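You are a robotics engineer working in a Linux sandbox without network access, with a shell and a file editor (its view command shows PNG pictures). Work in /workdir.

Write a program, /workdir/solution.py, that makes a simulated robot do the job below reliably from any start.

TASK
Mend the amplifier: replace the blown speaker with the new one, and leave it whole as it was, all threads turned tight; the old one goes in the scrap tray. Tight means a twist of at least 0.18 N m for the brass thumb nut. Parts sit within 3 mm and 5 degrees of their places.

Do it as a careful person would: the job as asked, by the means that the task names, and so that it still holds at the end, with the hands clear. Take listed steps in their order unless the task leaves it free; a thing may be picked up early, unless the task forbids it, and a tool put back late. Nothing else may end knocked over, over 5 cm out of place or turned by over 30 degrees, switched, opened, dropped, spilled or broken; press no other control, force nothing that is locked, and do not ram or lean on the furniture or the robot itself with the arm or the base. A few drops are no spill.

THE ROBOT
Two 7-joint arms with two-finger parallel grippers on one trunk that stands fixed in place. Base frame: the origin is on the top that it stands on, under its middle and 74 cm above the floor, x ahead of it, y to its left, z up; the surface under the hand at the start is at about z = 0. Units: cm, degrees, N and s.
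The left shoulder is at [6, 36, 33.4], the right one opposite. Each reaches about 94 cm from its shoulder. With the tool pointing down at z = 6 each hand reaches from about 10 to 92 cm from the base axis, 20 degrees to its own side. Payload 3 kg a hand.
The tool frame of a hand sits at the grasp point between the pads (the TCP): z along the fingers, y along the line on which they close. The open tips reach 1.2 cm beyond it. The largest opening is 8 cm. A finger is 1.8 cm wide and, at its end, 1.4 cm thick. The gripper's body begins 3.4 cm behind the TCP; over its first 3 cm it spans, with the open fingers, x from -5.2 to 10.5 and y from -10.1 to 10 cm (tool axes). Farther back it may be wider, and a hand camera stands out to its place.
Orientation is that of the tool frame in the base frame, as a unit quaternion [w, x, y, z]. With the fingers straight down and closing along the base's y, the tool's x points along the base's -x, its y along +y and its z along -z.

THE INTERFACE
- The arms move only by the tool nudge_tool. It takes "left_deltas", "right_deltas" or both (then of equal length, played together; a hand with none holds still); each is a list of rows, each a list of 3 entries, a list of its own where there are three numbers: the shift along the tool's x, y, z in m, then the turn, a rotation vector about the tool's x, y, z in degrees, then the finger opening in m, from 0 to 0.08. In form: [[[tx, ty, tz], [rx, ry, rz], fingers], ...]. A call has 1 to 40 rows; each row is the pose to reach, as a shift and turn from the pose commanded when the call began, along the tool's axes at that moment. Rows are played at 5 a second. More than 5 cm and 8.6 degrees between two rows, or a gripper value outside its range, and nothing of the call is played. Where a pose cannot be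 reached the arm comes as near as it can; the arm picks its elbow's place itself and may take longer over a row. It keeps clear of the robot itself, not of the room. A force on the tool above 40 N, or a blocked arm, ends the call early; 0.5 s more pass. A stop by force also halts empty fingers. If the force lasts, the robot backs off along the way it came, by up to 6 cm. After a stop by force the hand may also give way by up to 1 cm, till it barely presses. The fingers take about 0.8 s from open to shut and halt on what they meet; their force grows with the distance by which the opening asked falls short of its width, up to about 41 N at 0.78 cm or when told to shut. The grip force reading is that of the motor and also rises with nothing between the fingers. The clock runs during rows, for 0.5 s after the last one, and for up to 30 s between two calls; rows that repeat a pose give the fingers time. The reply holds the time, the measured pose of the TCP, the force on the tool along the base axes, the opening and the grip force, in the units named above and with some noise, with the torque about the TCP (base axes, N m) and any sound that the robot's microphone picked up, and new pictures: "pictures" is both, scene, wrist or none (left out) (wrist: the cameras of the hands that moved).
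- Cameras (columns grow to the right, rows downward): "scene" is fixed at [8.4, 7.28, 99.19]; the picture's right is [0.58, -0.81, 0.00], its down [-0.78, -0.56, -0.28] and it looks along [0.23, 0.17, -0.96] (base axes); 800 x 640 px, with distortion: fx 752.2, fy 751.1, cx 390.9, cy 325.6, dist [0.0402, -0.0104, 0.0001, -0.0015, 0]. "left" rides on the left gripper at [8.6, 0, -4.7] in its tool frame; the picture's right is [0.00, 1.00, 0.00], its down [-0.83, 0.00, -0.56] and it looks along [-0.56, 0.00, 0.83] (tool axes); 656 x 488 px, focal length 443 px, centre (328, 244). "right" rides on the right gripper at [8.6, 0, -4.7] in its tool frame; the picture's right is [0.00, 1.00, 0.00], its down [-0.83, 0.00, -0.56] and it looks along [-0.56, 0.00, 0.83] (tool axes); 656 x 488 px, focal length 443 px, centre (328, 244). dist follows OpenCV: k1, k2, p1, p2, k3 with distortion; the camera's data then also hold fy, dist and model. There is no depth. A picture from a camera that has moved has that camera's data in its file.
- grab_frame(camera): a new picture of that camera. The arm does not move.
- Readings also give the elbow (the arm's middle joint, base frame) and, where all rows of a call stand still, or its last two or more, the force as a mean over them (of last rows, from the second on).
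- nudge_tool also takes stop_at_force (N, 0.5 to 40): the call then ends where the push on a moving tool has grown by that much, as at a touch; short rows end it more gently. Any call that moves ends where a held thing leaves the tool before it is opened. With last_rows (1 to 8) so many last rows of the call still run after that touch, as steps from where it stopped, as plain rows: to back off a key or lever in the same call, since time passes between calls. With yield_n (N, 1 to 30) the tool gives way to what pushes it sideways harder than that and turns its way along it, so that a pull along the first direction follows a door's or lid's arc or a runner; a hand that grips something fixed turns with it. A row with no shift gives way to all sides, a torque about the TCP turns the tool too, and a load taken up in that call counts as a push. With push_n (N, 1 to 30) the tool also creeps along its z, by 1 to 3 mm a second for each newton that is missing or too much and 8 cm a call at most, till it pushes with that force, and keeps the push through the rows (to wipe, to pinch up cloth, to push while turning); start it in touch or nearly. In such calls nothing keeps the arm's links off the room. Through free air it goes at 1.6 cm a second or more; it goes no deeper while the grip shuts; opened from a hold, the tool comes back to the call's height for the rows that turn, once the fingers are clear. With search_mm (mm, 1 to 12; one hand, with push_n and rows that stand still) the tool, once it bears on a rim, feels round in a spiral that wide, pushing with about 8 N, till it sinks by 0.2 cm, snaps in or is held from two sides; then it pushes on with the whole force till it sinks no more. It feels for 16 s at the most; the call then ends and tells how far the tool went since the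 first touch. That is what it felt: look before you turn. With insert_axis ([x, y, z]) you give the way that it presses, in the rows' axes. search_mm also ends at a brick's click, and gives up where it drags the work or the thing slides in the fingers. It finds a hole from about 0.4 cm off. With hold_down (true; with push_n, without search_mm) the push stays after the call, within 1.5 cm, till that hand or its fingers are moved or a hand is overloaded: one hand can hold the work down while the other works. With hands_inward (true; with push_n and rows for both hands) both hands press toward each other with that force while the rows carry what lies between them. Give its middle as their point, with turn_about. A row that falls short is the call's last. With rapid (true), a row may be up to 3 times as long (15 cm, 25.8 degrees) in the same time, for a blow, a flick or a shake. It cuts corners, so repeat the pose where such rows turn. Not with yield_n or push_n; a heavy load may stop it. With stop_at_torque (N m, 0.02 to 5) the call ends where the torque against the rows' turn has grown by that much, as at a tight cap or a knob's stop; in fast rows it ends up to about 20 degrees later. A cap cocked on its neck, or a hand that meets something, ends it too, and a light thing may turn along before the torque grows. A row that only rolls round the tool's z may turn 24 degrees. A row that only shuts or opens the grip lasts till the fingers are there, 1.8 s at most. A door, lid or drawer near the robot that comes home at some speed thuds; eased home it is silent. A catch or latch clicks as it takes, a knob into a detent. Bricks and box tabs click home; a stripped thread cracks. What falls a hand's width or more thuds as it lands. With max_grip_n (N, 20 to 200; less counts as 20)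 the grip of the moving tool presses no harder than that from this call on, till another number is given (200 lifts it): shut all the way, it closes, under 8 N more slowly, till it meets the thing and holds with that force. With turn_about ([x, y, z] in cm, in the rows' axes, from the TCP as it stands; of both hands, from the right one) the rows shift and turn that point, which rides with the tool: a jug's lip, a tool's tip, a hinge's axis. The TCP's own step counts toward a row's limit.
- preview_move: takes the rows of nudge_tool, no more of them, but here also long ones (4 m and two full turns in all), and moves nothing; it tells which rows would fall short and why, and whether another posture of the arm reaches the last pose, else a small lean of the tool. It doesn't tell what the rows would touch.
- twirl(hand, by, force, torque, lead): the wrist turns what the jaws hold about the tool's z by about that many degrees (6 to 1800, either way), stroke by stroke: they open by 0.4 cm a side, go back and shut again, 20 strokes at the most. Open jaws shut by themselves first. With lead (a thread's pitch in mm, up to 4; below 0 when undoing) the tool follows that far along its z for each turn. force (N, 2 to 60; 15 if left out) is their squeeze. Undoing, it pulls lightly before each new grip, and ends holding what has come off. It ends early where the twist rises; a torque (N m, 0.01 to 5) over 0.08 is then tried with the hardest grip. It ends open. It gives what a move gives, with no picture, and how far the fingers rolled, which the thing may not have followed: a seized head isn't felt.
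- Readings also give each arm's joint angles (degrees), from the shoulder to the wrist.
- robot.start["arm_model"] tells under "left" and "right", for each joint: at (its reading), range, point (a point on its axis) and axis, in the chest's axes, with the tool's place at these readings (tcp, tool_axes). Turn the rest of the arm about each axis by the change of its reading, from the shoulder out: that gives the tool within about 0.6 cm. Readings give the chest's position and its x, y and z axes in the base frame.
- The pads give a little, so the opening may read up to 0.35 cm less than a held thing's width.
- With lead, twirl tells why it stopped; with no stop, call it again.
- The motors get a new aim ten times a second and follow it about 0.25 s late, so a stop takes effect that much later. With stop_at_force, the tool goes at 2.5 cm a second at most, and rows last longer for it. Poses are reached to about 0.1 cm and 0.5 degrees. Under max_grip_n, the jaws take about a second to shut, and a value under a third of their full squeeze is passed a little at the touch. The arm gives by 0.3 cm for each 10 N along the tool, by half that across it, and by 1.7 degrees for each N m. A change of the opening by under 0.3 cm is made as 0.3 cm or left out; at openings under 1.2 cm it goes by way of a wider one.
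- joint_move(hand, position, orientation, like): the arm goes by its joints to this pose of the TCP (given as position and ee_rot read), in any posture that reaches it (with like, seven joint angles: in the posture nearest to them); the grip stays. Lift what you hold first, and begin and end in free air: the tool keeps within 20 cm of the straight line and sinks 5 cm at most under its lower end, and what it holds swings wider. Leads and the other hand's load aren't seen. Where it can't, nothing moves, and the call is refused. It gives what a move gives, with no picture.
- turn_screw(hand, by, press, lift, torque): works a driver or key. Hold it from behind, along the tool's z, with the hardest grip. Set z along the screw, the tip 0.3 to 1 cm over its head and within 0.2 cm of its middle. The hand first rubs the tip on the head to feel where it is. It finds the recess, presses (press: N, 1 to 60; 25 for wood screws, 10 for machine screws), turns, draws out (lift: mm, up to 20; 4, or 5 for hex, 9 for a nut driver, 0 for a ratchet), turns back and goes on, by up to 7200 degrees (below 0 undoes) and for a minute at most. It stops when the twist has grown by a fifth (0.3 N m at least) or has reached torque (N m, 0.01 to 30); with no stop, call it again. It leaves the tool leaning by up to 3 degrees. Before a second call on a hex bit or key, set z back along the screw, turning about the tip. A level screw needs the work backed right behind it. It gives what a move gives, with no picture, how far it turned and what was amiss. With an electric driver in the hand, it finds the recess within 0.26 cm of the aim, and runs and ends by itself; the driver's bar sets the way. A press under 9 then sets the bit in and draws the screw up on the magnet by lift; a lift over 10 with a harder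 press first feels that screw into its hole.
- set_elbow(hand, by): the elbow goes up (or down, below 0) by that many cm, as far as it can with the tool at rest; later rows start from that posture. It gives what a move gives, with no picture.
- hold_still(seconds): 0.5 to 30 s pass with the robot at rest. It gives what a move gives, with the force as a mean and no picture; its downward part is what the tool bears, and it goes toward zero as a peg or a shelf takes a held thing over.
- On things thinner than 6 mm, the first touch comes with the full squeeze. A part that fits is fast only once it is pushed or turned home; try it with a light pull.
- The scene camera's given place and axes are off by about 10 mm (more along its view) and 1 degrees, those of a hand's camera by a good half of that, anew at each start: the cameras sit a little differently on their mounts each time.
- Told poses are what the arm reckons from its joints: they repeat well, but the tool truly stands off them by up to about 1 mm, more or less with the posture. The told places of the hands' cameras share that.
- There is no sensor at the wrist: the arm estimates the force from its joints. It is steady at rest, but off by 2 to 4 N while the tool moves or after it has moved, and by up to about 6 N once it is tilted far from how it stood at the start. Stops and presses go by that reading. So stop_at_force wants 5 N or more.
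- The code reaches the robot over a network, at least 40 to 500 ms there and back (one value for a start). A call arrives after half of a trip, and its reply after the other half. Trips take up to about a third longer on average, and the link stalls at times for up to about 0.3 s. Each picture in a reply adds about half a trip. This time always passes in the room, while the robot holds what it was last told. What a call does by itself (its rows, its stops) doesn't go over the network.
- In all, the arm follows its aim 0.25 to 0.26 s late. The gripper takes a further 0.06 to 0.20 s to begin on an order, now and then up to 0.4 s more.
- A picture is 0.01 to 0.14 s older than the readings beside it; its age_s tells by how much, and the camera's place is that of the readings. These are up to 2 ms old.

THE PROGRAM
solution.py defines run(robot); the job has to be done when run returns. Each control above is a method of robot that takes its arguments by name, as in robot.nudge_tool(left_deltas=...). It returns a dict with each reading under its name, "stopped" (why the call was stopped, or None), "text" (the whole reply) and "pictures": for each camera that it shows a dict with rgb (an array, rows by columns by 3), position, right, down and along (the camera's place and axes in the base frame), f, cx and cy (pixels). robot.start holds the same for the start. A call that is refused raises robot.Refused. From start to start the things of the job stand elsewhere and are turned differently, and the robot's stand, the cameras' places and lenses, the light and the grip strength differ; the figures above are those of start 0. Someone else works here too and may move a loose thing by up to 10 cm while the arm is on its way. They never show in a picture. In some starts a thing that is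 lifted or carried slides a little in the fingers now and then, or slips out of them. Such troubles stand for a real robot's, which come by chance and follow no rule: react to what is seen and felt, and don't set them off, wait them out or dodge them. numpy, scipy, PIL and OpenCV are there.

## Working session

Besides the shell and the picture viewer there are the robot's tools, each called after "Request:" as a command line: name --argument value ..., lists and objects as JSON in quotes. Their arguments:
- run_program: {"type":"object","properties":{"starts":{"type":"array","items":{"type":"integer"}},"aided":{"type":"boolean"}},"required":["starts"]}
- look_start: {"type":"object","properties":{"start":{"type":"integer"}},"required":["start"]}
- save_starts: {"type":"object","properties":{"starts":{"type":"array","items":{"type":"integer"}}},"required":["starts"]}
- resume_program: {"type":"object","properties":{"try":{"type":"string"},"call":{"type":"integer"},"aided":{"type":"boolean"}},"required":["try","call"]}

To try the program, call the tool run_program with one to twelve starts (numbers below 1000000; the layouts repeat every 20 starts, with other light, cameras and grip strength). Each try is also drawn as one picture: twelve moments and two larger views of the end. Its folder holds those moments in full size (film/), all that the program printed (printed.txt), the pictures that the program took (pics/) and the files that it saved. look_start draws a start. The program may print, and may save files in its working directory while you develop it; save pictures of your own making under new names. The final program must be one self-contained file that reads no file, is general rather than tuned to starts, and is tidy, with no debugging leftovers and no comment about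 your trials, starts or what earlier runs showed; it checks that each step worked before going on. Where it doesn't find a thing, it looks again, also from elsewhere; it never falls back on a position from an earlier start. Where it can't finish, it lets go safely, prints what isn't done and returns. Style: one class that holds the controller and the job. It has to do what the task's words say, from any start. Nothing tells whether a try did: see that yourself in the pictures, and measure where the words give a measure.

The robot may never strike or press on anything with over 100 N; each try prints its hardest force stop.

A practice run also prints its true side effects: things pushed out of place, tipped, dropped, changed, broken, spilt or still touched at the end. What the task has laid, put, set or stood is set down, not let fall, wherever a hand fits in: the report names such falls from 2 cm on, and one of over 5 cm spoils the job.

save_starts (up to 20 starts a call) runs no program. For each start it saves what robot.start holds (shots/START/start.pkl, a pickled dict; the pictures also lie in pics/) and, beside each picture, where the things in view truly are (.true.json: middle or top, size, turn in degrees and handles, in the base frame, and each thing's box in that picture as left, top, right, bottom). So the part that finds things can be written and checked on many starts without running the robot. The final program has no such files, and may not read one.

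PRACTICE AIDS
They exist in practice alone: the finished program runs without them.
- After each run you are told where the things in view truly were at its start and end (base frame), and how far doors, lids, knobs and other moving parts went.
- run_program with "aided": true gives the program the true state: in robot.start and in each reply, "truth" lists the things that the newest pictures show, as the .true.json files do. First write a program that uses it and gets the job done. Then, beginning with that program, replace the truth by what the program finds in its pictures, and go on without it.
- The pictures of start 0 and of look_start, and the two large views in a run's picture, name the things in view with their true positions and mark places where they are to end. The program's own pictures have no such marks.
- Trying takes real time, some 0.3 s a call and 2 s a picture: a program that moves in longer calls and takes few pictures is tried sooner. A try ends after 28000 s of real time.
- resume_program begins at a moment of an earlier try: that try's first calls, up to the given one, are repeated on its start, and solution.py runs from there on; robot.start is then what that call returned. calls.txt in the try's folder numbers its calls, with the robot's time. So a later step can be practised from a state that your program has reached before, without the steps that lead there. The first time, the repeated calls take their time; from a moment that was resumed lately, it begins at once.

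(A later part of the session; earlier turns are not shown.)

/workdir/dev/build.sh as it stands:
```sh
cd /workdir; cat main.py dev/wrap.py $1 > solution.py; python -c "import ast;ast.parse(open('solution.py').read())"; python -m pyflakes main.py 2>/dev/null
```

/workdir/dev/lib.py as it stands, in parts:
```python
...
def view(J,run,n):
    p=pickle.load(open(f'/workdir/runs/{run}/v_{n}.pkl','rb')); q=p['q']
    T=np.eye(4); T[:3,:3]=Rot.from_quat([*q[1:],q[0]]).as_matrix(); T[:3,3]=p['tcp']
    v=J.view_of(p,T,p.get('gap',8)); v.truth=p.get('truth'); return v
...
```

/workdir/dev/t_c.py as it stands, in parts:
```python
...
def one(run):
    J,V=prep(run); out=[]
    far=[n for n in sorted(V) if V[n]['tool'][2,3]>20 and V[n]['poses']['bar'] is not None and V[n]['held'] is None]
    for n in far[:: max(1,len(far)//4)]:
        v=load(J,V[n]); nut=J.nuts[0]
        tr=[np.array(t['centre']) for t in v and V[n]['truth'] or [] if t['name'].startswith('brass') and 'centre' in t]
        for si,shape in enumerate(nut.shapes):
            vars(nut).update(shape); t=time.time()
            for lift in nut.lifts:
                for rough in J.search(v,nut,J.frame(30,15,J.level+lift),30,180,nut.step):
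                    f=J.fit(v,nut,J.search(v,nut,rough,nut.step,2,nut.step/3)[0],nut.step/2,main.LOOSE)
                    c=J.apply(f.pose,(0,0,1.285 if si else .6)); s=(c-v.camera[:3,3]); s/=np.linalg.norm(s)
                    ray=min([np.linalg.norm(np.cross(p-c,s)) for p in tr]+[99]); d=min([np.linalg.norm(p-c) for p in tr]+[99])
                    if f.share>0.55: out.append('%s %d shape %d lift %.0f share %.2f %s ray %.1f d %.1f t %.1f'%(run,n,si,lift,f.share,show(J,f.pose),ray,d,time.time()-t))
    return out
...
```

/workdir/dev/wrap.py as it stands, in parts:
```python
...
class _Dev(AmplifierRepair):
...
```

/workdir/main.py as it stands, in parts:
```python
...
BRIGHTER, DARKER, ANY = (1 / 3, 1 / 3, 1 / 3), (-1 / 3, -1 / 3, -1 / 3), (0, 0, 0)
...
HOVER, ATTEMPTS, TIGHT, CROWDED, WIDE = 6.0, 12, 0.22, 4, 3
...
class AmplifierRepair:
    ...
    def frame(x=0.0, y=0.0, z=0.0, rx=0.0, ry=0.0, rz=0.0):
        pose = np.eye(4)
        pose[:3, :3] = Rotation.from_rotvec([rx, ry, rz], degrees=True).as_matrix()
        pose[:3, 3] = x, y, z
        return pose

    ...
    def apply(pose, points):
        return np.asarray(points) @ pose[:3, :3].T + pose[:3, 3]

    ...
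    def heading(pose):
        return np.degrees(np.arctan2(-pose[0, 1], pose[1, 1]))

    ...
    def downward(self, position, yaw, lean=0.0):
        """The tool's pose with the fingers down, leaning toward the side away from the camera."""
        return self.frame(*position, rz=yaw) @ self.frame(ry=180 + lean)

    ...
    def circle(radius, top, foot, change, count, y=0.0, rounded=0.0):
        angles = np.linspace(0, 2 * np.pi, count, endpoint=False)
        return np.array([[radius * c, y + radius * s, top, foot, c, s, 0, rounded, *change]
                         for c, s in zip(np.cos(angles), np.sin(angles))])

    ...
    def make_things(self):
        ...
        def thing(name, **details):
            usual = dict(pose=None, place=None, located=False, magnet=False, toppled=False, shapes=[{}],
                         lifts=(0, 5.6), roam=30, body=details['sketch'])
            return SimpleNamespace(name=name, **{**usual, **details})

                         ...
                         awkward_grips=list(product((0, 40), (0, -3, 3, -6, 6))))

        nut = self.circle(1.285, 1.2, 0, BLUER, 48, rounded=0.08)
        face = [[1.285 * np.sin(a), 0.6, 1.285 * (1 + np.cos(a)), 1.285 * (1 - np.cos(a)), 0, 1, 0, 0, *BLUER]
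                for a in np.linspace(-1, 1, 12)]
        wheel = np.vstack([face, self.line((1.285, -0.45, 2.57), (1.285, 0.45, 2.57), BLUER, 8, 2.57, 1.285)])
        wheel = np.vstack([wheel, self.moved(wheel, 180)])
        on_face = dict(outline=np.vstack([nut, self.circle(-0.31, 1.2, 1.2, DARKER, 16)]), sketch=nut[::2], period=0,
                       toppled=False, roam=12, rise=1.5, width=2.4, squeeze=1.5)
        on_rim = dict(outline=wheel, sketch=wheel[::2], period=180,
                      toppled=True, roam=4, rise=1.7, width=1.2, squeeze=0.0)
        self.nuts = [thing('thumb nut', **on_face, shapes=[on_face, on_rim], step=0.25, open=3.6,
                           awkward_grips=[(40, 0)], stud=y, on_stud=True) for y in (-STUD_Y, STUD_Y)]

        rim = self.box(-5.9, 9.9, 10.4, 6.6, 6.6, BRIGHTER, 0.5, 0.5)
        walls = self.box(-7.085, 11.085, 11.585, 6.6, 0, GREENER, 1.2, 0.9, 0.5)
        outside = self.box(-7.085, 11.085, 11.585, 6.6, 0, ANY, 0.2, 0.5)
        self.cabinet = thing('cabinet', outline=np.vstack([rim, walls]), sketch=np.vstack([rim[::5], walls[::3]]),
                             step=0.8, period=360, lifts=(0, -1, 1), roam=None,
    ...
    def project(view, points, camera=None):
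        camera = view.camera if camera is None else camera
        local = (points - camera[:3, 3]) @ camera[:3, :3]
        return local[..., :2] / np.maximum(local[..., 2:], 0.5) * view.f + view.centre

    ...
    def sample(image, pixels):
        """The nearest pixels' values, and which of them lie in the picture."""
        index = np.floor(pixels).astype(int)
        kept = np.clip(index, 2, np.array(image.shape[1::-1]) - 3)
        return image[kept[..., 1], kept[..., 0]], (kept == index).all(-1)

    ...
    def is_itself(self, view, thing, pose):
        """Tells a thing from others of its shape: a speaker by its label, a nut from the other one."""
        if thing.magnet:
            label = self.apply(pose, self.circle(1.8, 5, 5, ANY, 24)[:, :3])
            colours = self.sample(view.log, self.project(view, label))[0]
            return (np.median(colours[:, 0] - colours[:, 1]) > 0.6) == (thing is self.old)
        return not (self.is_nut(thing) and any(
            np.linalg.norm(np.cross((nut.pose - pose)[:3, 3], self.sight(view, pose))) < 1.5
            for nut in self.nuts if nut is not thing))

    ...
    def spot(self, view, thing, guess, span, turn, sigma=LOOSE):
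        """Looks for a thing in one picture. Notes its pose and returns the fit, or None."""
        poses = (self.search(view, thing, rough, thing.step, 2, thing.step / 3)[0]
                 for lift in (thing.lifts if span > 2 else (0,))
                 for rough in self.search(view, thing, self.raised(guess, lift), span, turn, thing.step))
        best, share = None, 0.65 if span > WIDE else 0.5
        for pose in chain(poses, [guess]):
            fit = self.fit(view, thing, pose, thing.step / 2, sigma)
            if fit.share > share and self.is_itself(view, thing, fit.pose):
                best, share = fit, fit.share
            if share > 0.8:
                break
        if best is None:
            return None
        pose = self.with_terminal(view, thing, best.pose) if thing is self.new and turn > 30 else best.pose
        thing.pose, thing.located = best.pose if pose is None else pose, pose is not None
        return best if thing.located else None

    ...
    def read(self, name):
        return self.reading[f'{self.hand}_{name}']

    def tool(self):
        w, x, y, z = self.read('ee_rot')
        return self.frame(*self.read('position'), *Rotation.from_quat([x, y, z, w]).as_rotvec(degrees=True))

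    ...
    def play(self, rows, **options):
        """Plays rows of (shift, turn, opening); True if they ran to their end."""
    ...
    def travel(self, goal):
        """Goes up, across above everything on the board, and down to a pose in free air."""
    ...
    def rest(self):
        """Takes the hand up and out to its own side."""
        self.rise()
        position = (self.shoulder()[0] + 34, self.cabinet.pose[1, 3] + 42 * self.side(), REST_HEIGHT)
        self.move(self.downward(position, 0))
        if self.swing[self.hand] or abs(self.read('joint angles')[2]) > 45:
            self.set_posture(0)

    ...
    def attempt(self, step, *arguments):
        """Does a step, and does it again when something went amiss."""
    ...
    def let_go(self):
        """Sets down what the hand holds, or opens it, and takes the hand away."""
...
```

```bash
cd /workdir && python - <<'E'
s=open('dev/t_c.py').read()
s=s.replace("if f.share>0.55: out.append(","""pts=J.apply(f.pose,np.array([(x,y,1.285) for x in (-.9,-.45,0,.45,.9) for y in (-.3,0,.3)]) if si else J.circle(0.8,1.2,1.2,(0,0,0),15)[:,:3]); col=J.sample(v.log,J.project(v,pts))[0]
                    feat=np.percentile(col[:,1]-col[:,2],[25,50]).round(2).tolist()+[round(float(np.median(col[:,0]-col[:,1])),2)]
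                    if f.share>0.55: out.append(('T ' if ray<1.4 else 'F ')+str(feat)+""")
open('dev/t_c.py','w').write(s)
E
cd dev; OMP_NUM_THREADS=1 python t_c.py 019_start38 017_start39 017_start33 019_start30 016_start21 017_start36 016_start24 017_start28 017_start31 016_start26 > ../out/c.txt; grep ^F ../out/c.txt | cut -c1-70 | sort; grep ^T ../out/c.txt | grep "shape 0" | cut -c1-70 | sort | awk 'NR<10||NR%8==0'; grep ^T ../out/c.txt | grep "shape 1" | cut -c1-70 | sort | awk 'NR<8||NR%6==0'
```

```text
F [-0.06, 0.02, 1.63]016_start21 176 shape 1 lift 0 share 0.57 [30.26 
F [0.11, 0.19, 1.36]016_start26 177 shape 1 lift 0 share 0.57 [29.98 -
F [0.12, 0.17, 1.2]019_start30 102 shape 1 lift 6 share 0.56 [43.02  0
F [0.13, 0.19, 1.36]016_start26 177 shape 1 lift 0 share 0.63 [ 30.21 
F [0.15, 0.33, 0.05]016_start21 176 shape 1 lift 0 share 0.57 [24.62 3
F [0.2, 0.39, 0.12]016_start21 386 shape 1 lift 0 share 0.63 [25.89 19
F [0.22, 0.23, 0.07]019_start38 89 shape 1 lift 6 share 0.61 [39.46 29
F [0.36, 0.4, 0.2]016_start21 188 shape 1 lift 6 share 0.60 [38.78 16.
F [0.49, 0.65, 0.17]016_start21 386 shape 1 lift 6 share 0.62 [27.51 1
F [0.52, 0.61, 0.25]016_start26 183 shape 1 lift 6 share 0.62 [38.67 1
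F [0.66, 0.67, 0.48]019_start38 85 shape 1 lift 6 share 0.57 [32.84 23
F [0.67, 0.69, 0.48]019_start30 92 shape 1 lift 0 share 0.57 [26.54  9
F [0.67, 0.75, 0.24]016_start24 185 shape 1 lift 6 share 0.57 [38.54 1
F [0.68, 0.69, 0.49]019_start38 93 shape 1 lift 0 share 0.82 [31.63 21
F [0.7, 0.7, 0.52]016_start21 184 shape 1 lift 0 share 0.68 [39.31  0.
F [0.71, 0.73, 0.54]017_start28 390 shape 1 lift 0 share 0.69 [35.46 -
F [0.72, 0.8, 0.25]019_start38 93 shape 1 lift 0 share 0.61 [35.86 18.
F [0.76, 0.78, 0.54]016_start21 180 shape 1 lift 6 share 0.57 [33.29  
F [0.76, 1.02, 0.21]016_start21 184 shape 1 lift 0 share 0.65 [35.98 1
F [0.78, 0.78, 0.25]017_start33 184 shape 1 lift 6 share 0.62 [48.12  
F [0.79, 0.81, 0.51]019_start30 102 shape 1 lift 6 share 0.70 [30.42 1
F [0.8, 0.81, 0.57]017_start36 180 shape 1 lift 6 share 0.58 [33.92  3
F [0.84, 0.85, 0.6]016_start26 369 shape 1 lift 0 share 0.68 [35.33 -0
F [0.86, 0.87, 0.53]019_start38 69 shape 1 lift 6 share 0.65 [28.21 13
F [0.87, 0.88, 0.52]016_start24 173 shape 1 lift 0 share 0.78 [38.42 -
F [0.87, 0.89, 0.53]017_start33 178 shape 1 lift 0 share 0.78 [39.02 -
F [0.88, 0.9, 0.55]017_start33 414 shape 1 lift 6 share 0.83 [34.5   2
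F [0.9, 1.06, 0.29]017_start28 394 shape 1 lift 0 share 0.60 [35.47 18
F [1.02, 1.09, 0.29]017_start31 385 shape 1 lift 0 share 0.58 [36.11 1
F [1.33, 1.37, 0.26]017_start31 178 shape 1 lift 0 share 0.97 [ 23.27 
F [1.33, 1.38, 0.26]017_start31 178 shape 1 lift 0 share 1.00 [25.32 -
F [1.43, 1.47, 0.26]017_start31 178 shape 0 lift 0 share 0.92 [ 23.18 
F [1.44, 1.47, 0.26]017_start31 178 shape 0 lift 0 share 0.78 [25.24 -
T [0.72, 0.75, 0.19]017_start28 179 shape 0 lift 0 share 0.89 [23.92 -
T [0.74, 0.75, 0.21]017_start31 186 shape 0 lift 0 share 1.00 [24.13 -
T [0.78, 0.8, 0.19]017_start28 390 shape 0 lift 6 share 0.92 [29.43 25
T [0.78, 0.85, 0.2]017_start28 179 shape 0 lift 0 share 1.00 [25.84 -5
T [0.82, 0.86, 0.2]016_start24 384 shape 0 lift 6 share 0.91 [29.67 25
T [0.83, 0.86, 0.2]016_start24 181 shape 0 lift 0 share 1.00 [23.91 -9
T [0.84, 0.92, 0.22]017_start31 186 shape 0 lift 0 share 1.00 [26.19 -
T [0.93, 0.97, 0.21]016_start24 181 shape 0 lift 0 share 1.00 [26.01 -
T [0.93, 1.02, 0.19]019_start38 89 shape 0 lift 6 share 0.89 [29.58 25
T [1.34, 1.39, 0.24]019_start30 139 shape 0 lift 0 share 1.00 [26.96 -
T [1.44, 1.47, 0.26]016_start26 177 shape 0 lift 0 share 1.00 [25.55 -
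T [1.48, 1.51, 0.25]016_start24 173 shape 0 lift 0 share 0.88 [23.1  -
T [1.54, 1.56, 0.31]017_start36 378 shape 0 lift 6 share 0.95 [30.   1
T [1.65, 1.67, 0.27]017_start33 184 shape 0 lift 0 share 0.98 [26.06 -
T [0.56, 0.62, 0.22]017_start36 378 shape 1 lift 6 share 0.78 [29.94 2
T [0.87, 0.94, 0.22]017_start31 186 shape 1 lift 0 share 0.57 [26.61 -
T [0.91, 0.92, 0.2]016_start24 181 shape 1 lift 0 share 0.70 [26.28 -4
T [1.1, 1.27, 0.19]016_start21 184 shape 1 lift 0 share 0.93 [26.35 -4
T [1.11, 1.18, 0.24]016_start26 177 shape 1 lift 6 share 0.57 [23.74 -
T [1.12, 1.54, 0.26]017_start33 178 shape 1 lift 6 share 0.65 [24.96 -
T [1.17, 1.19, 0.2]019_start38 85 shape 1 lift 6 share 0.57 [29.93 25.
T [1.26, 1.35, 0.25]016_start26 177 shape 1 lift 0 share 0.90 [23.62 -
T [1.3, 1.41, 0.27]017_start36 174 shape 1 lift 0 share 0.88 [23.87 -8
T [1.35, 1.47, 0.29]019_start38 69 shape 1 lift 0 share 1.00 [26.55  6
T [1.4, 1.49, 0.26]017_start33 178 shape 1 lift 0 share 0.88 [23.95 -9
T [1.55, 1.64, 0.27]017_start33 184 shape 1 lift 0 share 0.95 [26.02 -
```

```bash
cd /workdir && python - <<'E'
s=open('main.py').read()
def rep(a,b,n=1):
    global s
    assert s.count(a)==n,(s.count(a),a)
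    s=s.replace(a,b)
rep('''        """Tells a thing from others of its shape: a speaker by its label, a nut from the other one."""
        if thing.magnet:
            label = self.apply(pose, self.circle(1.8, 5, 5, ANY, 24)[:, :3])
            colours = self.sample(view.log, self.project(view, label))[0]
            return (np.median(colours[:, 0] - colours[:, 1]) > 0.6) == (thing is self.old)
''','''        """Tells a thing from others of its shape: by a speaker's label, a nut's brass or the other nut's place."""
        patch = self.circle(1.8, 5, 5, ANY, 24) if thing.magnet else self.circle(0.45, 1.3, 1.3, ANY, 24)
        colours = self.sample(view.log, self.project(view, self.apply(pose, patch[:, :3])))[0]
        red, yellow = np.median(colours[:, :2] - colours[:, 1:], axis=0)
        if thing.magnet:
            return (red > 0.6) == (thing is self.old)
        if thing.toppled and (red > 0.42 or yellow < 0.55):
            return False
''')
rep("toppled=False, roam=12, rise","toppled=False, lifts=(0, 5.6), roam=12, rise")
rep("toppled=True, roam=4, rise","toppled=True, lifts=(0,), roam=4, rise")
rep("None, 0.65 if span > WIDE","None, 0.7 if span > WIDE")
open('main.py','w').write(s)
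E
cat > dev/x_drop.py <<'E'

def _truth(s, name):
    return [(t['centre'], t['yaw'], t['tilt']) for t in s._truth if t['name'].startswith(name) and 'centre' in t]
_snap = _Dev.snapshot
def _snapshot(s):
    v = _snap(s); s._truth = s.reading.get('truth') or []
    if getattr(s, '_report', None): print('   landed', _truth(s, s._report)); s._report = None
    return v
_Dev.snapshot = _snapshot
def _drop(s, part, x, y, z, name, lean=0, dx=0, dy=0):
    s.attempt(s.pick, part, part.place if part.place is not None else part.pose)
    t = s.downward((x, y, z), s.heading(s.tool()), lean)
    s.travel(t)
    d = np.linalg.inv(t)[:3, :3] @ (dx, dy, 0)
    s.held = None
    s.play([(d * k, (0, 0, 0), part.squeeze if k < 1 else part.open) for k in (0, 1, 2)])
    part.pose = s.frame(x, y, s.level); part.located = False; s._report = name
    print('drop', x, y, z, 'call', s.robot.n)
def _mend(s):
    s.attempt(s.survey); s.attempt(s.plan_places)
    nut = s.nuts[0]
    s.attempt(s.take_off_nut, nut)
    try:
        for a in [(28, 5.0, 12.5, 'brass'), (26, 6.9, 12.5, 'brass'), (22.4, 14, 12.5, 'brass'), (22.6, 20, 12.5, 'brass'), (29.2, 0, 12.5, 'brass'), (25, 7.1, 12.5, 'brass'), (20.5, 10, 12.5, 'brass')]:
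            _drop(s, nut, *a)
            s.attempt(s.put_aside, nut)
            print('   back', s.robot.n, _truth(s, 'brass'))
        s.attempt(s.fit_nut, nut); s.attempt(s.tighten_nut, nut)
    except RuntimeError as e: print(e); s.let_go()
    s.rest()
_Dev.mend = _mend
E
sh dev/build.sh dev/x_drop.py
```

```text
(no output)
```

Request:
run_program --starts '[2,21]' --aided true

```text
start 2: the program ran to its end; ended at 1042 s after 461 calls; force stops 10, the hardest at 94 N; side effects: none; picture: runs/020_start2/film.png
truly, at the start (base frame, cm): new speaker middle [33.7, 50.0, 3.4], turned -79.0 degrees; clamp bar middle [30.0, 19.0, 7.6], turned -90.0 degrees; brass thumb nut middle [30.0, 25.8, 8.6], turned -90.0 degrees; brass thumb nut middle [30.0, 12.2, 8.6], turned -90.0 degrees; blown speaker middle [30.4, 19.0, 4.6], turned -90.0 degrees; scrap tray top [37.0, -3.2, 1.3], turned -90.0 degrees; speaker change leaflet middle [60.4, 19.5, 13.3], turned -90.0 degrees; blue pedal lead middle [31.4, 65.3, 0.4]; scrap tray middle [37.0, -3.2, 2.0], turned -90.0 degrees; blue patch plug middle [20.5, 63.2, 0.7], turned -90.0 degrees; red pedal lead middle [31.4, 73.7, 0.4]; practice amplifier cabinet middle [32.6, 19.0, 4.9], turned -90.0 degrees; amplifier work board middle [32.0, 19.0, 0.5], turned -90.0 degrees; drum pad set volume knob middle [81.1, -7.0, 8.4], turned to 0.0 degrees (shut 0.0, open 270.0)
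truly, at the end (base frame, cm): new speaker middle [33.7, 50.0, 3.4], turned -79.0 degrees; clamp bar middle [30.0, 19.0, 7.6], turned -90.0 degrees; brass thumb nut middle [30.0, 25.8, 8.6], turned -90.0 degrees; brass thumb nut middle [18.5, 20.1, 1.5], turned -126.0 degrees; blown speaker middle [30.4, 19.0, 4.6], turned -90.0 degrees; scrap tray top [37.4, -4.0, 1.3], turned -88.0 degrees; practice amplifier cabinet middle [32.6, 19.0, 4.9], turned -90.0 degrees; amplifier work board middle [32.0, 19.0, 0.5], turned -90.0 degrees; yellow pedal lead middle [31.4, -27.3, 0.4]; scrap tray middle [37.4, -4.0, 2.0], turned -88.0 degrees; green pedal lead middle [31.4, -35.7, 0.4]; yellow patch plug middle [20.5, -25.2, 0.7], turned -90.0 degrees; speaker change leaflet middle [60.4, 19.5, 13.3], turned -90.0 degrees
truly, parts that move: drum pad set volume knob turns from 0 (shut) to 270 (open) degrees: 0 at the start, 0 to 0 on the way, 0 at the end
drop 28 5.0 12.5 call 89
   landed [([30.0, 25.8, 8.6], -90.0, 0), ([27.4, 5.3, 1.5], 56.0, 180)]
at call 117 put_aside: The fingers missed the thumb nut.
at call 133 put_aside: The fingers missed the thumb nut.
at call 148 put_aside: The fingers missed the thumb nut.
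at call 162 put_aside: The fingers missed the thumb nut.
   back 204 [([30.0, 25.8, 8.6], -90.0, 0), ([26.1, -4.1, 1.5], -24.0, 180)]
drop 26 6.9 12.5 call 214
   landed [([30.0, 25.8, 8.6], -90.0, 0), ([25.8, 3.2, 1.5], -23.0, 180)]
at call 226 put_aside: The fingers missed the thumb nut.
at call 240 put_aside: The fingers missed the thumb nut.
at call 254 put_aside: The fingers missed the thumb nut.
at call 269 put_aside: The fingers missed the thumb nut.
at call 284 put_aside: The fingers missed the thumb nut.
at call 298 put_aside: The fingers missed the thumb nut.
at call 312 put_aside: The fingers missed the thumb nut.
at call 327 put_aside: The fingers missed the thumb nut.
   back 369 [([30.0, 25.8, 8.6], -90.0, 0), ([26.1, -4.0, 1.5], -56.0, 180)]
drop 22.4 14 12.5 call 379
   landed [([30.0, 25.8, 8.6], -90.0, 0), ([18.5, 14.1, 1.5], -54.0, 180)]
   back 421 [([30.0, 25.8, 8.6], -90.0, 0), ([26.1, -4.1, 1.5], -127.0, 180)]
drop 22.6 20 12.5 call 431
   landed [([30.0, 25.8, 8.6], -90.0, 0), ([18.5, 20.1, 1.5], -126.0, 180)]
at call 445 put_aside: The arm was stopped on its way.
at call 448 put_aside: The arm was stopped on its way.
at call 449 put_aside: The arm was stopped on its way.
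at call 450 put_aside: The arm was stopped on its way.
at call 451 put_aside: The arm was stopped on its way.
at call 452 put_aside: The arm was stopped on its way.
at call 453 put_aside: The arm was stopped on its way.
at call 454 put_aside: The arm was stopped on its way.
at call 455 put_aside: The arm was stopped on its way.
at call 456 put_aside: The arm was stopped on its way.
at call 457 put_aside: The arm was stopped on its way.
at call 458 put_aside: The arm was stopped on its way.
a step failed again and again
cpu 48

start 21: the program ran to its end; ended at 872 s after 339 calls; force stops 0; side effects: none; picture: runs/020_start21/film.png
truly, at the start (base frame, cm): new speaker middle [26.7, 39.3, 3.4], turned 155.0 degrees; clamp bar middle [30.0, 19.0, 7.6], turned -90.0 degrees; brass thumb nut middle [30.0, 25.8, 8.6], turned -90.0 degrees; brass thumb nut middle [30.0, 12.2, 8.6], turned -90.0 degrees; blown speaker middle [30.4, 19.0, 4.6], turned -90.0 degrees; scrap tray top [37.0, -3.2, 1.3], turned -90.0 degrees; speaker change leaflet middle [60.9, 12.7, 13.3], turned -88.0 degrees; drum pad set volume knob middle [81.1, -7.0, 8.4], turned to 0.0 degrees (shut 0.0, open 270.0); drum pad set power switch middle [80.6, -22.0, 9.0], turned to -0.0 degrees (shut 0.0, open 36.0); blue pedal lead middle [31.4, 65.3, 0.4]; drum pad set middle [93.0, -3.0, 4.8], turned -90.0 degrees; snare pad middle [95.0, 12.0, 8.5], slid to -0.0 (shut 0.0, open 0.3); scrap tray middle [37.0, -3.2, 2.0], turned -90.0 degrees; tom pad middle [98.5, -4.5, 8.5], slid to -0.0 (shut 0.0, open 0.3); red pedal lead middle [31.4, 73.7, 0.4]
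truly, at the end (base frame, cm): new speaker middle [26.7, 39.3, 3.4], turned 155.0 degrees; clamp bar middle [30.0, 19.0, 7.6], turned -90.0 degrees; brass thumb nut middle [30.0, 25.8, 8.6], turned -90.0 degrees; brass thumb nut middle [26.7, -4.1, 2.1], turned 0.0 degrees; blown speaker middle [30.4, 19.0, 4.6], turned -90.0 degrees; scrap tray top [37.0, -3.2, 1.3], turned -90.0 degrees; yellow pedal lead middle [31.4, -27.3, 0.4]; blue pedal lead middle [31.4, 65.3, 0.4]; green pedal lead middle [31.4, -35.7, 0.4]; scrap tray middle [37.0, -3.2, 2.0], turned -90.0 degrees; yellow patch plug middle [20.5, -25.2, 0.7], turned -90.0 degrees; yellow patch plug middle [20.5, -29.4, 0.7], turned -90.0 degrees; green patch plug middle [20.5, -33.6, 0.7], turned -90.0 degrees; green patch plug middle [20.5, -37.8, 0.7], turned -90.0 degrees
truly, parts that move: drum pad set volume knob turns from 0 (shut) to 270 (open) degrees: 0 at the start, 0 to 0 on the way, 0 at the end; drum pad set power switch turns from 0 (shut) to 36 (open) degrees: -0 at the start, -0 to -0 on the way, -0 at the end; snare pad slides from 0 (shut) to 3 (open) mm: -0 at the start, -0 to -0 on the way, -0 at the end; tom pad slides from 0 (shut) to 3 (open) mm: -0 at the start, -0 to -0 on the way, -0 at the end
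drop 28 5.0 12.5 call 90
   landed [([30.0, 25.7, 8.6], -90.0, 0), ([25.6, 5.9, 2.1], 69.0, 90)]
at call 116 put_aside: The fingers missed the thumb nut.
at call 146 put_aside: The thumb nut still stands on its rim.
at call 165 put_aside: The thumb nut still stands on its rim.
at call 183 put_aside: The thumb nut still stands on its rim.
at call 201 put_aside: The thumb nut still stands on its rim.
at call 220 put_aside: The thumb nut still stands on its rim.
at call 239 put_aside: The thumb nut still stands on its rim.
at call 258 put_aside: The thumb nut still stands on its rim.
at call 277 put_aside: The thumb nut still stands on its rim.
at call 296 put_aside: The thumb nut still stands on its rim.
at call 315 put_aside: The thumb nut still stands on its rim.
at call 334 put_aside: The thumb nut still stands on its rim.
a step failed again and again
cpu 50
```

```bash
cd /workdir && ls && ls dev && wc -l main.py && sed -n 1,330p main.py
```

```text
dev
main.py
out
pics
runs
shots
solution.py
start0
tools
after_torque.py
build.sh
edit1.py
kin.py
lib.py
log.py
main_v1.py
main_v2.py
main_v3.py
main_v4.py
sum.sh
t1.py
t2.py
t3.py
t4.py
t5.py
t_a.py
t_b.py
t_c.py
t_plan.py
t_pull.py
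t_share.py
trouble.py
wrap.py
x_drop.py
1163 main.py
"""Replaces the blown speaker of the amplifier with the new one.

Things are found by fitting their outlines to the edges in the hand cameras' pictures.
Lengths are in cm and angles in degrees; a pose is a 4 x 4 matrix in the base frame.
"""
from itertools import chain, product
from types import SimpleNamespace

import cv2
import numpy as np
from scipy.optimize import least_squares
from scipy.spatial.transform import Rotation

# How the colour changes across an edge, from a thing's inside to its outside.
BRIGHTER, DARKER, ANY = (1 / 3, 1 / 3, 1 / 3), (-1 / 3, -1 / 3, -1 / 3), (0, 0, 0)
BLUER, REDDER, GREENER, LESS_BLUE = (-1, 0, 1), (1, 0, -1), (-1, 1, 0), (0, 0, -1)

# The amplifier, measured from the middle of the speaker's seat at the level of the work board.
FLOOR, BAR_LEVEL, NUT_LEVEL, THREAD_START, STUD_TOP = 1.2, 6.2, 7.1, 7.7, 8.1
STUD_Y, PITCH = 6.8, 0.1
BOARD, TRAY_FLOOR, HIGHEST = 0.9, 0.4, 8.3

# The hand, in the tool frame.
CAMERA_AT, CAMERA_LEAN = np.array([8.6, 0, -4.7]), 34.2
TIP, PALM, FLANGE = 1.2, 3.4, 20.7
HAND_CORNERS = [(x, y, -PALM) for x in (-5.2, 10.5) for y in (-10.1, 10.1)] + [
    (x, y, -FLANGE) for x in (-5, 5) for y in (-5, 5)]
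STROKE, ROLL_RANGE, WRIST_MIDDLE, REST_HEIGHT = 270, 145, -45, 38
# Nearer to its shoulder than this, an upright hand needs the elbow swung inward by so much.
CRAMPED, SWING = 32.5, 50
UP, NOWHERE = np.array([0.0, 0.0, 1.0]), np.empty((0, 3))

# How freely a fit may change x, y, z and the turns about them.
LOOSE = np.array([1.0, 1.0, 0.3, 1.0, 1.0, 5.0])
STEADY = np.array([0.25, 0.25, 0.05, 0.2, 0.2, 0.6])
IN_HAND = np.array([0.3, 0.3, 0.2, 2.0, 2.0, 3.0])
UNCALIBRATED = np.array([1.0, 1.0, 1.0, 1.5, 1.5, 3.0])

HOVER, ATTEMPTS, TIGHT, CROWDED, WIDE = 6.0, 12, 0.22, 4, 3
# Offsets along the tool's x and y to try when a hole does not slip over its stud.
OFFSETS = [(0, 0)] + [(side * radius * np.cos(angle), side * radius * np.sin(angle))
                      for radius, count in ((0.13, 2), (0.25, 4))
                      for angle in np.linspace(0, np.pi, count, endpoint=False) for side in (1, -1)]


class AmplifierRepair:
    """Controls the two arms and does the job."""

    def __init__(self, robot):
        self.robot = robot
        self.reading = robot.start
        self.hand = self.worker = 'right'
        self.opening = {hand: min(8.0, robot.start[hand + '_finger_gap']) for hand in ('left', 'right')}
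        self.swing = {'left': 0, 'right': 0}
        self.mount = {}
        self.levels = {}
        self.held = None
        self.grip = None
        self.idle_force = 0.0
        self.board = None
        self.front = np.inf
        self.to_do = []
        self.make_things()

    # ------------------------------------------------------------------ geometry

    @staticmethod
    def frame(x=0.0, y=0.0, z=0.0, rx=0.0, ry=0.0, rz=0.0):
        pose = np.eye(4)
        pose[:3, :3] = Rotation.from_rotvec([rx, ry, rz], degrees=True).as_matrix()
        pose[:3, 3] = x, y, z
        return pose

    @staticmethod
    def apply(pose, points):
        return np.asarray(points) @ pose[:3, :3].T + pose[:3, 3]

    @staticmethod
    def heading(pose):
        return np.degrees(np.arctan2(-pose[0, 1], pose[1, 1]))

    @staticmethod
    def tilt(pose):
        return np.degrees(np.arccos(min(1.0, abs(pose[2, 2]))))

    @staticmethod
    def wrap(angle, period=360):
        return (angle + period / 2) % period - period / 2

    def upright(self, pose):
        return self.frame(*pose[:3, 3], rz=self.heading(pose))

    def downward(self, position, yaw, lean=0.0):
        """The tool's pose with the fingers down, leaning toward the side away from the camera."""
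        return self.frame(*position, rz=yaw) @ self.frame(ry=180 + lean)

    # ------------------------------------------------------------------ outlines
    # A row of an outline: x, y, top, foot, outward normal (2), slope, edge radius, colour change (3).
    # Where a side faces the camera, its edge is seen at the foot, otherwise at the top.

    @staticmethod
    def circle(radius, top, foot, change, count, y=0.0, rounded=0.0):
        angles = np.linspace(0, 2 * np.pi, count, endpoint=False)
        return np.array([[radius * c, y + radius * s, top, foot, c, s, 0, rounded, *change]
                         for c, s in zip(np.cos(angles), np.sin(angles))])

    @staticmethod
    def line(start, end, change, count, depth=0.0, rounded=0.0):
        """A straight edge whose outside lies to the right."""
        dx, dy, dz = np.subtract(end, start) / np.hypot(end[0] - start[0], end[1] - start[1])
        return np.array([[x, y, z, z - depth, dy, -dx, dz, rounded, *change]
                         for x, y, z in np.linspace(start, end, count)])

    def box(self, near, far, half, top, foot, change, corner, spacing, rounded=0.0):
        sides = [((far, corner - half), (far, half - corner)), ((far - corner, half), (near + corner, half)),
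                 ((near, half - corner), (near, corner - half)), ((near + corner, -half), (far - corner, -half))]
        return np.vstack([self.line((*a, top), (*b, top), change, max(5, int(np.hypot(*np.subtract(a, b)) / spacing)),
                                    top - foot, rounded) for a, b in sides])

    @staticmethod
    def moved(outline, angle=0.0, lift=0.0):
        turn = Rotation.from_euler('z', angle, degrees=True).as_matrix()[:2, :2]
        return np.c_[outline[:, :2] @ turn.T, outline[:, 2:4] + lift, outline[:, 4:6] @ turn.T, outline[:, 6:]]

    def make_things(self):
        """Describes each thing: its outline, a coarser one to search with, and how it is gripped.

        Lifts are the heights to search at, and roam is how far from the board a lost part is looked for.
        Awkward grips are the hand's leans and its shifts along the part for when a plain grip has no room.
        """
        def thing(name, **details):
            usual = dict(pose=None, place=None, located=False, magnet=False, toppled=False, shapes=[{}],
                         lifts=(0, 5.6), roam=30, body=details['sketch'])
            return SimpleNamespace(name=name, **{**usual, **details})

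        bar = self.box(-1.11, 1.11, 8.17, 0.9, 0, REDDER, 0.5, 0.5, 0.07)
        holes = [self.circle(-0.315, 0.9, 0.9, LESS_BLUE, 16, y) for y in (-STUD_Y, STUD_Y)]
        self.bar = thing('clamp bar', outline=np.vstack([bar, *holes]), sketch=bar[::2], step=0.5, period=180,
                         rise=1.4, width=2.13, open=3.6, squeeze=1.0,
                         awkward_grips=list(product((0, 40), (0, -3, 3, -6, 6))))

        nut = self.circle(1.285, 1.2, 0, BLUER, 48, rounded=0.08)
        face = [[1.285 * np.sin(a), 0.6, 1.285 * (1 + np.cos(a)), 1.285 * (1 - np.cos(a)), 0, 1, 0, 0, *BLUER]
                for a in np.linspace(-1, 1, 12)]
        wheel = np.vstack([face, self.line((1.285, -0.45, 2.57), (1.285, 0.45, 2.57), BLUER, 8, 2.57, 1.285)])
        wheel = np.vstack([wheel, self.moved(wheel, 180)])
        on_face = dict(outline=np.vstack([nut, self.circle(-0.31, 1.2, 1.2, DARKER, 16)]), sketch=nut[::2], period=0,
                       toppled=False, lifts=(0, 5.6), roam=12, rise=1.5, width=2.4, squeeze=1.5)
        on_rim = dict(outline=wheel, sketch=wheel[::2], period=180,
                      toppled=True, lifts=(0,), roam=4, rise=1.7, width=1.2, squeeze=0.0)
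        self.nuts = [thing('thumb nut', **on_face, shapes=[on_face, on_rim], step=0.25, open=3.6,
                           awkward_grips=[(40, 0)], stud=y, on_stud=True) for y in (-STUD_Y, STUD_Y)]

        rim = self.box(-5.9, 9.9, 10.4, 6.6, 6.6, BRIGHTER, 0.5, 0.5)
        walls = self.box(-7.085, 11.085, 11.585, 6.6, 0, GREENER, 1.2, 0.9, 0.5)
        outside = self.box(-7.085, 11.085, 11.585, 6.6, 0, ANY, 0.2, 0.5)
        self.cabinet = thing('cabinet', outline=np.vstack([rim, walls]), sketch=np.vstack([rim[::5], walls[::3]]),
                             step=0.8, period=360, lifts=(0, -1, 1), roam=None,
                             body=np.vstack([rim, outside, self.moved(outside[::2], lift=-5.4)]))

        tray = self.box(-8, 8, 8, 2.2, 0, GREENER, 1.5, 0.8, 0.3)
        self.tray = thing('scrap tray', outline=tray, sketch=tray[::2], step=0.8, period=90, lifts=(0,),
                          roam=None, body=self.box(-8, 8, 8, 2.2, 0, ANY, 0.3, 0.4))

        cap = self.circle(2.475, 5, 5, DARKER, 36)
        window = np.vstack([self.circle(4.56, 0.45, 0.45, BRIGHTER, 72)[4:9],
                            self.line((4.3, 0.81, 0.98), (3.0, 0.81, 2.23), DARKER, 5),
                            self.moved(self.line((3.0, -0.81, 2.23), (4.3, -0.81, 0.98), DARKER, 5), 60)])
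        windows = np.vstack([self.moved(window, 60 * k) for k in range(6)])
        speaker = np.vstack([cap, windows, self.circle(5.15, 0.45, 0, ANY, 36)[2:-1]])
        self.old, self.new = (thing(name, outline=speaker, sketch=np.vstack([cap[::2], windows[::2]]), body=speaker,
                                    step=0.4, period=60, magnet=True, rise=4.45, width=5.4, open=7.4, squeeze=0.0,
                                    awkward_grips=[(34, 0)]) for name in ('blown speaker', 'new speaker'))
        block = self.box(3.8, 5.4, 1.31, 1.2, 1.2, DARKER, 0.15, 0.2)
        self.terminal = block[(block[:, 0] < 4.6) & (abs(block[:, 1]) > 0.85)]

    def is_nut(self, thing):
        return any(thing is nut for nut in self.nuts)

    # ------------------------------------------------------------------ vision

    def view_of(self, picture, tool, gap):
        axes = np.array([picture['right'], picture['down'], picture['along']], float).T
        told = np.eye(4)
        told[:3, :3], told[:3, 3] = Rotation.from_matrix(axes).as_matrix(), self.apply(tool, CAMERA_AT)
        image = cv2.GaussianBlur(picture['rgb'].astype(np.float32), (0, 0), 0.7)
        return SimpleNamespace(image=image, log=np.log(cv2.GaussianBlur(image, (0, 0), 1.0) + 15), told=told,
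                               camera=told @ self.frame(*self.mount.get(self.hand, np.zeros(6))),
                               f=picture['f'], centre=np.array([picture['cx'], picture['cy']]),
                               tool=tool, gap=gap)

    @staticmethod
    def project(view, points, camera=None):
        camera = view.camera if camera is None else camera
        local = (points - camera[:3, 3]) @ camera[:3, :3]
        return local[..., :2] / np.maximum(local[..., 2:], 0.5) * view.f + view.centre

    @staticmethod
    def sight(view, pose):
        line = (pose - view.camera)[:3, 3]
        return line / np.linalg.norm(line)

    @staticmethod
    def sample(image, pixels):
        """The nearest pixels' values, and which of them lie in the picture."""
        index = np.floor(pixels).astype(int)
        kept = np.clip(index, 2, np.array(image.shape[1::-1]) - 3)
        return image[kept[..., 1], kept[..., 0]], (kept == index).all(-1)

    def unhidden(self, view, thing):
        """The part of the picture where neither the fingers nor another held thing is in the way."""
        solids = [self.apply(view.tool, [(x, side * (view.gap / 2 + y), z) for x in (-1, 1)
                                         for y, z in ((0, TIP), (1.5, TIP), (0, -PALM), (3.2, -PALM))])
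                  for side in (-1, 1)]
        if self.held is not None and self.held is not thing:
            rows = self.held.outline
            solids.append(self.apply(view.tool @ self.grip, np.vstack([rows[:, [0, 1, 2]], rows[:, [0, 1, 3]]])))
        mask = np.ones(view.image.shape[:2], np.uint8)
        for solid in solids:
            cv2.fillConvexPoly(mask, cv2.convexHull(self.project(view, solid).astype(np.int32)), 0)
        return cv2.erode(mask, np.ones((11, 11), np.uint8))

    def edge_points(self, view, thing, outline, pose):
        """The outline's points as this view sees them, in the thing's frame, and which a magnet doesn't hide."""
        eye = self.apply(np.linalg.inv(pose), view.camera[:3, 3])
        normals, radius = outline[:, 4:6], outline[:, 7]
        slant = np.arctan2(((eye[:2] - outline[:, :2]) * normals).sum(1), eye[2] - outline[:, 2])
        heights = np.where(slant > 0, outline[:, 3] + radius, outline[:, 2] - radius) - radius * np.sin(slant)
        points = np.c_[outline[:, :2] - normals * (radius * (1 - np.cos(slant)))[:, None], heights]
        clear = np.ones(len(points), bool)
        for level in (3.0, 3.9, 4.8) if thing.magnet else ():
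            passing = points + (eye - points) * ((level - heights) / (eye[2] - heights))[:, None]
            clear &= (heights > level) | (np.hypot(passing[:, 0], passing[:, 1]) > 2.85)
        return points, clear

    def scores(self, view, mask, outline, pose, shifts, probe):
        """How well the colour changes across the outline agree with the picture, for each shift."""
        normals = outline[:, 4:6] @ pose[:3, :2].T
        tops = self.apply(pose, outline[:, :3] - outline[:, 7:8] * UP) + shifts[:, None]
        facing = ((view.camera[:3, 3] - tops) * normals).sum(-1) > 0
        points = tops + (facing * (outline[:, 3] - outline[:, 2] + 2 * outline[:, 7]))[..., None] * pose[:3, 2]
        outer, inner = (self.project(view, points + side * probe * normals) for side in (1, -1))
        change = ((self.sample(view.log, outer)[0] - self.sample(view.log, inner)[0]) * outline[:, 8:]).sum(-1)
        free, inside = self.sample(mask, (outer + inner) / 2)
        seen = inside & (free > 0)
        return (np.tanh(change / 0.3) * seen).sum(1) / np.maximum(seen.sum(1), 0.7 * len(outline))

    def search(self, view, thing, pose, span, turn, step):
        """The best poses on a grid round the given one, within span cm and turn degrees."""
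        mask = self.unhidden(view, thing)
        grid = step * np.arange(-int(span / step), int(span / step) + 1)
        shifts = np.array([(x, y, 0) for x in grid for y in grid])
        if span > WIDE:
            if thing.roam and self.board is not None:
                shifts = shifts[self.off_board(pose[:3, 3] + shifts) < thing.roam]
                shifts[:, 2] = self.ground(pose[:3, 3] + shifts) - self.level
            shifts = shifts[self.sample(mask, self.project(view, pose[:3, 3] + shifts))[1]]
        if not len(shifts):
            return []
        outline = thing.sketch if step >= thing.step else thing.outline
        turn = min(turn, thing.period / 2)
        notch = np.degrees(1.3 * step / np.hypot(*outline[:, :2].T).max())
        angles = np.linspace(-turn, turn, 2 * int(np.ceil(turn / notch)) + 1)
        table = np.array([self.scores(view, mask, outline, pose @ self.frame(rz=angle), shifts, 0.7 * step)
                          for angle in angles])
        found = []
        for _ in range(4 if span > WIDE else 1):
            i, j = np.unravel_index(table.argmax(), table.shape)
            found.append(self.frame(*shifts[j]) @ pose @ self.frame(rz=angles[i]))
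            table[:, np.linalg.norm(shifts - shifts[j], axis=1) < 2] = -1
        return found

    def edges(self, view, mask, thing, outline, pose, reach):
        """Looks for each outline point's edge up to reach pixels to either side of it."""
        local, clear = self.edge_points(view, thing, outline, pose)
        pixels = self.project(view, self.apply(pose, local))
        along = np.c_[-outline[:, 5], outline[:, 4], outline[:, 6]]
        tangents = self.project(view, self.apply(pose, local + 0.01 * along)) - pixels
        tangents /= np.linalg.norm(tangents, axis=1, keepdims=True) + 1e-9
        normals = np.c_[-tangents[:, 1], tangents[:, 0]]
        steps = np.arange(-reach - 1.5, reach + 1.6, 0.5)
        profile = 0
        for side in (-1.5, 0, 1.5):
            at = (pixels + side * tangents - 0.5)[:, None] + steps[:, None] * normals[:, None]
            profile = profile + cv2.remap(view.image, at.astype(np.float32), None, cv2.INTER_LINEAR,
                                          borderMode=cv2.BORDER_REPLICATE) / 3
        slope = profile[:, 2:] - profile[:, :-2]
        strength = np.where(outline[:, 8:].any(1, keepdims=True), (slope * outline[:, None, 8:]).sum(-1),
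                            np.linalg.norm(slope, axis=-1) / 1.7)
        peak = strength[:, 1:-1].argmax(1) + 1
        before, top, after = (strength[np.arange(len(peak)), peak + k] for k in (-1, 0, 1))
        shift = steps[peak + 1] + 0.25 * (before - after) / np.minimum(before - 2 * top + after, -1e-6)
        free, inside = self.sample(mask, pixels)
        seen = clear & inside & (free > 0)
        hit = seen & (top > 2.5) & (top >= before) & (top >= after)
        return SimpleNamespace(view=view, points=local[hit], pixels=(pixels + shift[:, None] * normals)[hit],
                               normals=normals[hit], seen=seen.sum())

    def misses(self, edges, pose, camera=None):
        pixels = self.project(edges.view, self.apply(pose, edges.points), camera)
        return ((pixels - edges.pixels) * edges.normals).sum(1)

    @staticmethod
    def soften(misses, scale):
        """Residuals in which stray edges count little."""
        return np.sign(misses) * np.sqrt(np.log1p((misses / scale) ** 2))

    def fit(self, view, thing, pose, slack, sigma):
        """Refines a pose that is within slack cm; sigma tells how freely each of its six values may change."""
        outline, mask = thing.outline, self.unhidden(view, thing)
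        distance = np.median(np.linalg.norm(self.apply(pose, outline[:, :3]) - view.camera[:3, 3], axis=1))
        pixel = distance / view.f
        change = np.zeros(6)
        for reach in np.round(np.geomspace(max(3.0, slack / pixel), 2.0, 4)):
            edges = self.edges(view, mask, thing, outline, pose @ self.frame(*change), reach)
            scale = max(0.8, reach / 4)
            change = least_squares(
                lambda c: np.r_[0.5 * self.soften(self.misses(edges, pose @ self.frame(*c)), scale), c / sigma],
                change, x_scale=sigma, max_nfev=12).x
        pose = pose @ self.frame(*change)
        close = (abs(self.misses(edges, pose)) < 1.0 + 0.015 / pixel).sum()
        return SimpleNamespace(pose=pose, edges=edges, share=close / max(edges.seen, 0.3 * len(outline)))

    def is_itself(self, view, thing, pose):
        """Tells a thing from others of its shape: by a speaker's label, a nut's brass or the other nut's place."""
        patch = self.circle(1.8, 5, 5, ANY, 24) if thing.magnet else self.circle(0.45, 1.3, 1.3, ANY, 24)
        colours = self.sample(view.log, self.project(view, self.apply(pose, patch[:, :3])))[0]
        red, yellow = np.median(colours[:, :2] - colours[:, 1:], axis=0)
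        if thing.magnet:
            return (red > 0.6) == (thing is self.old)
```

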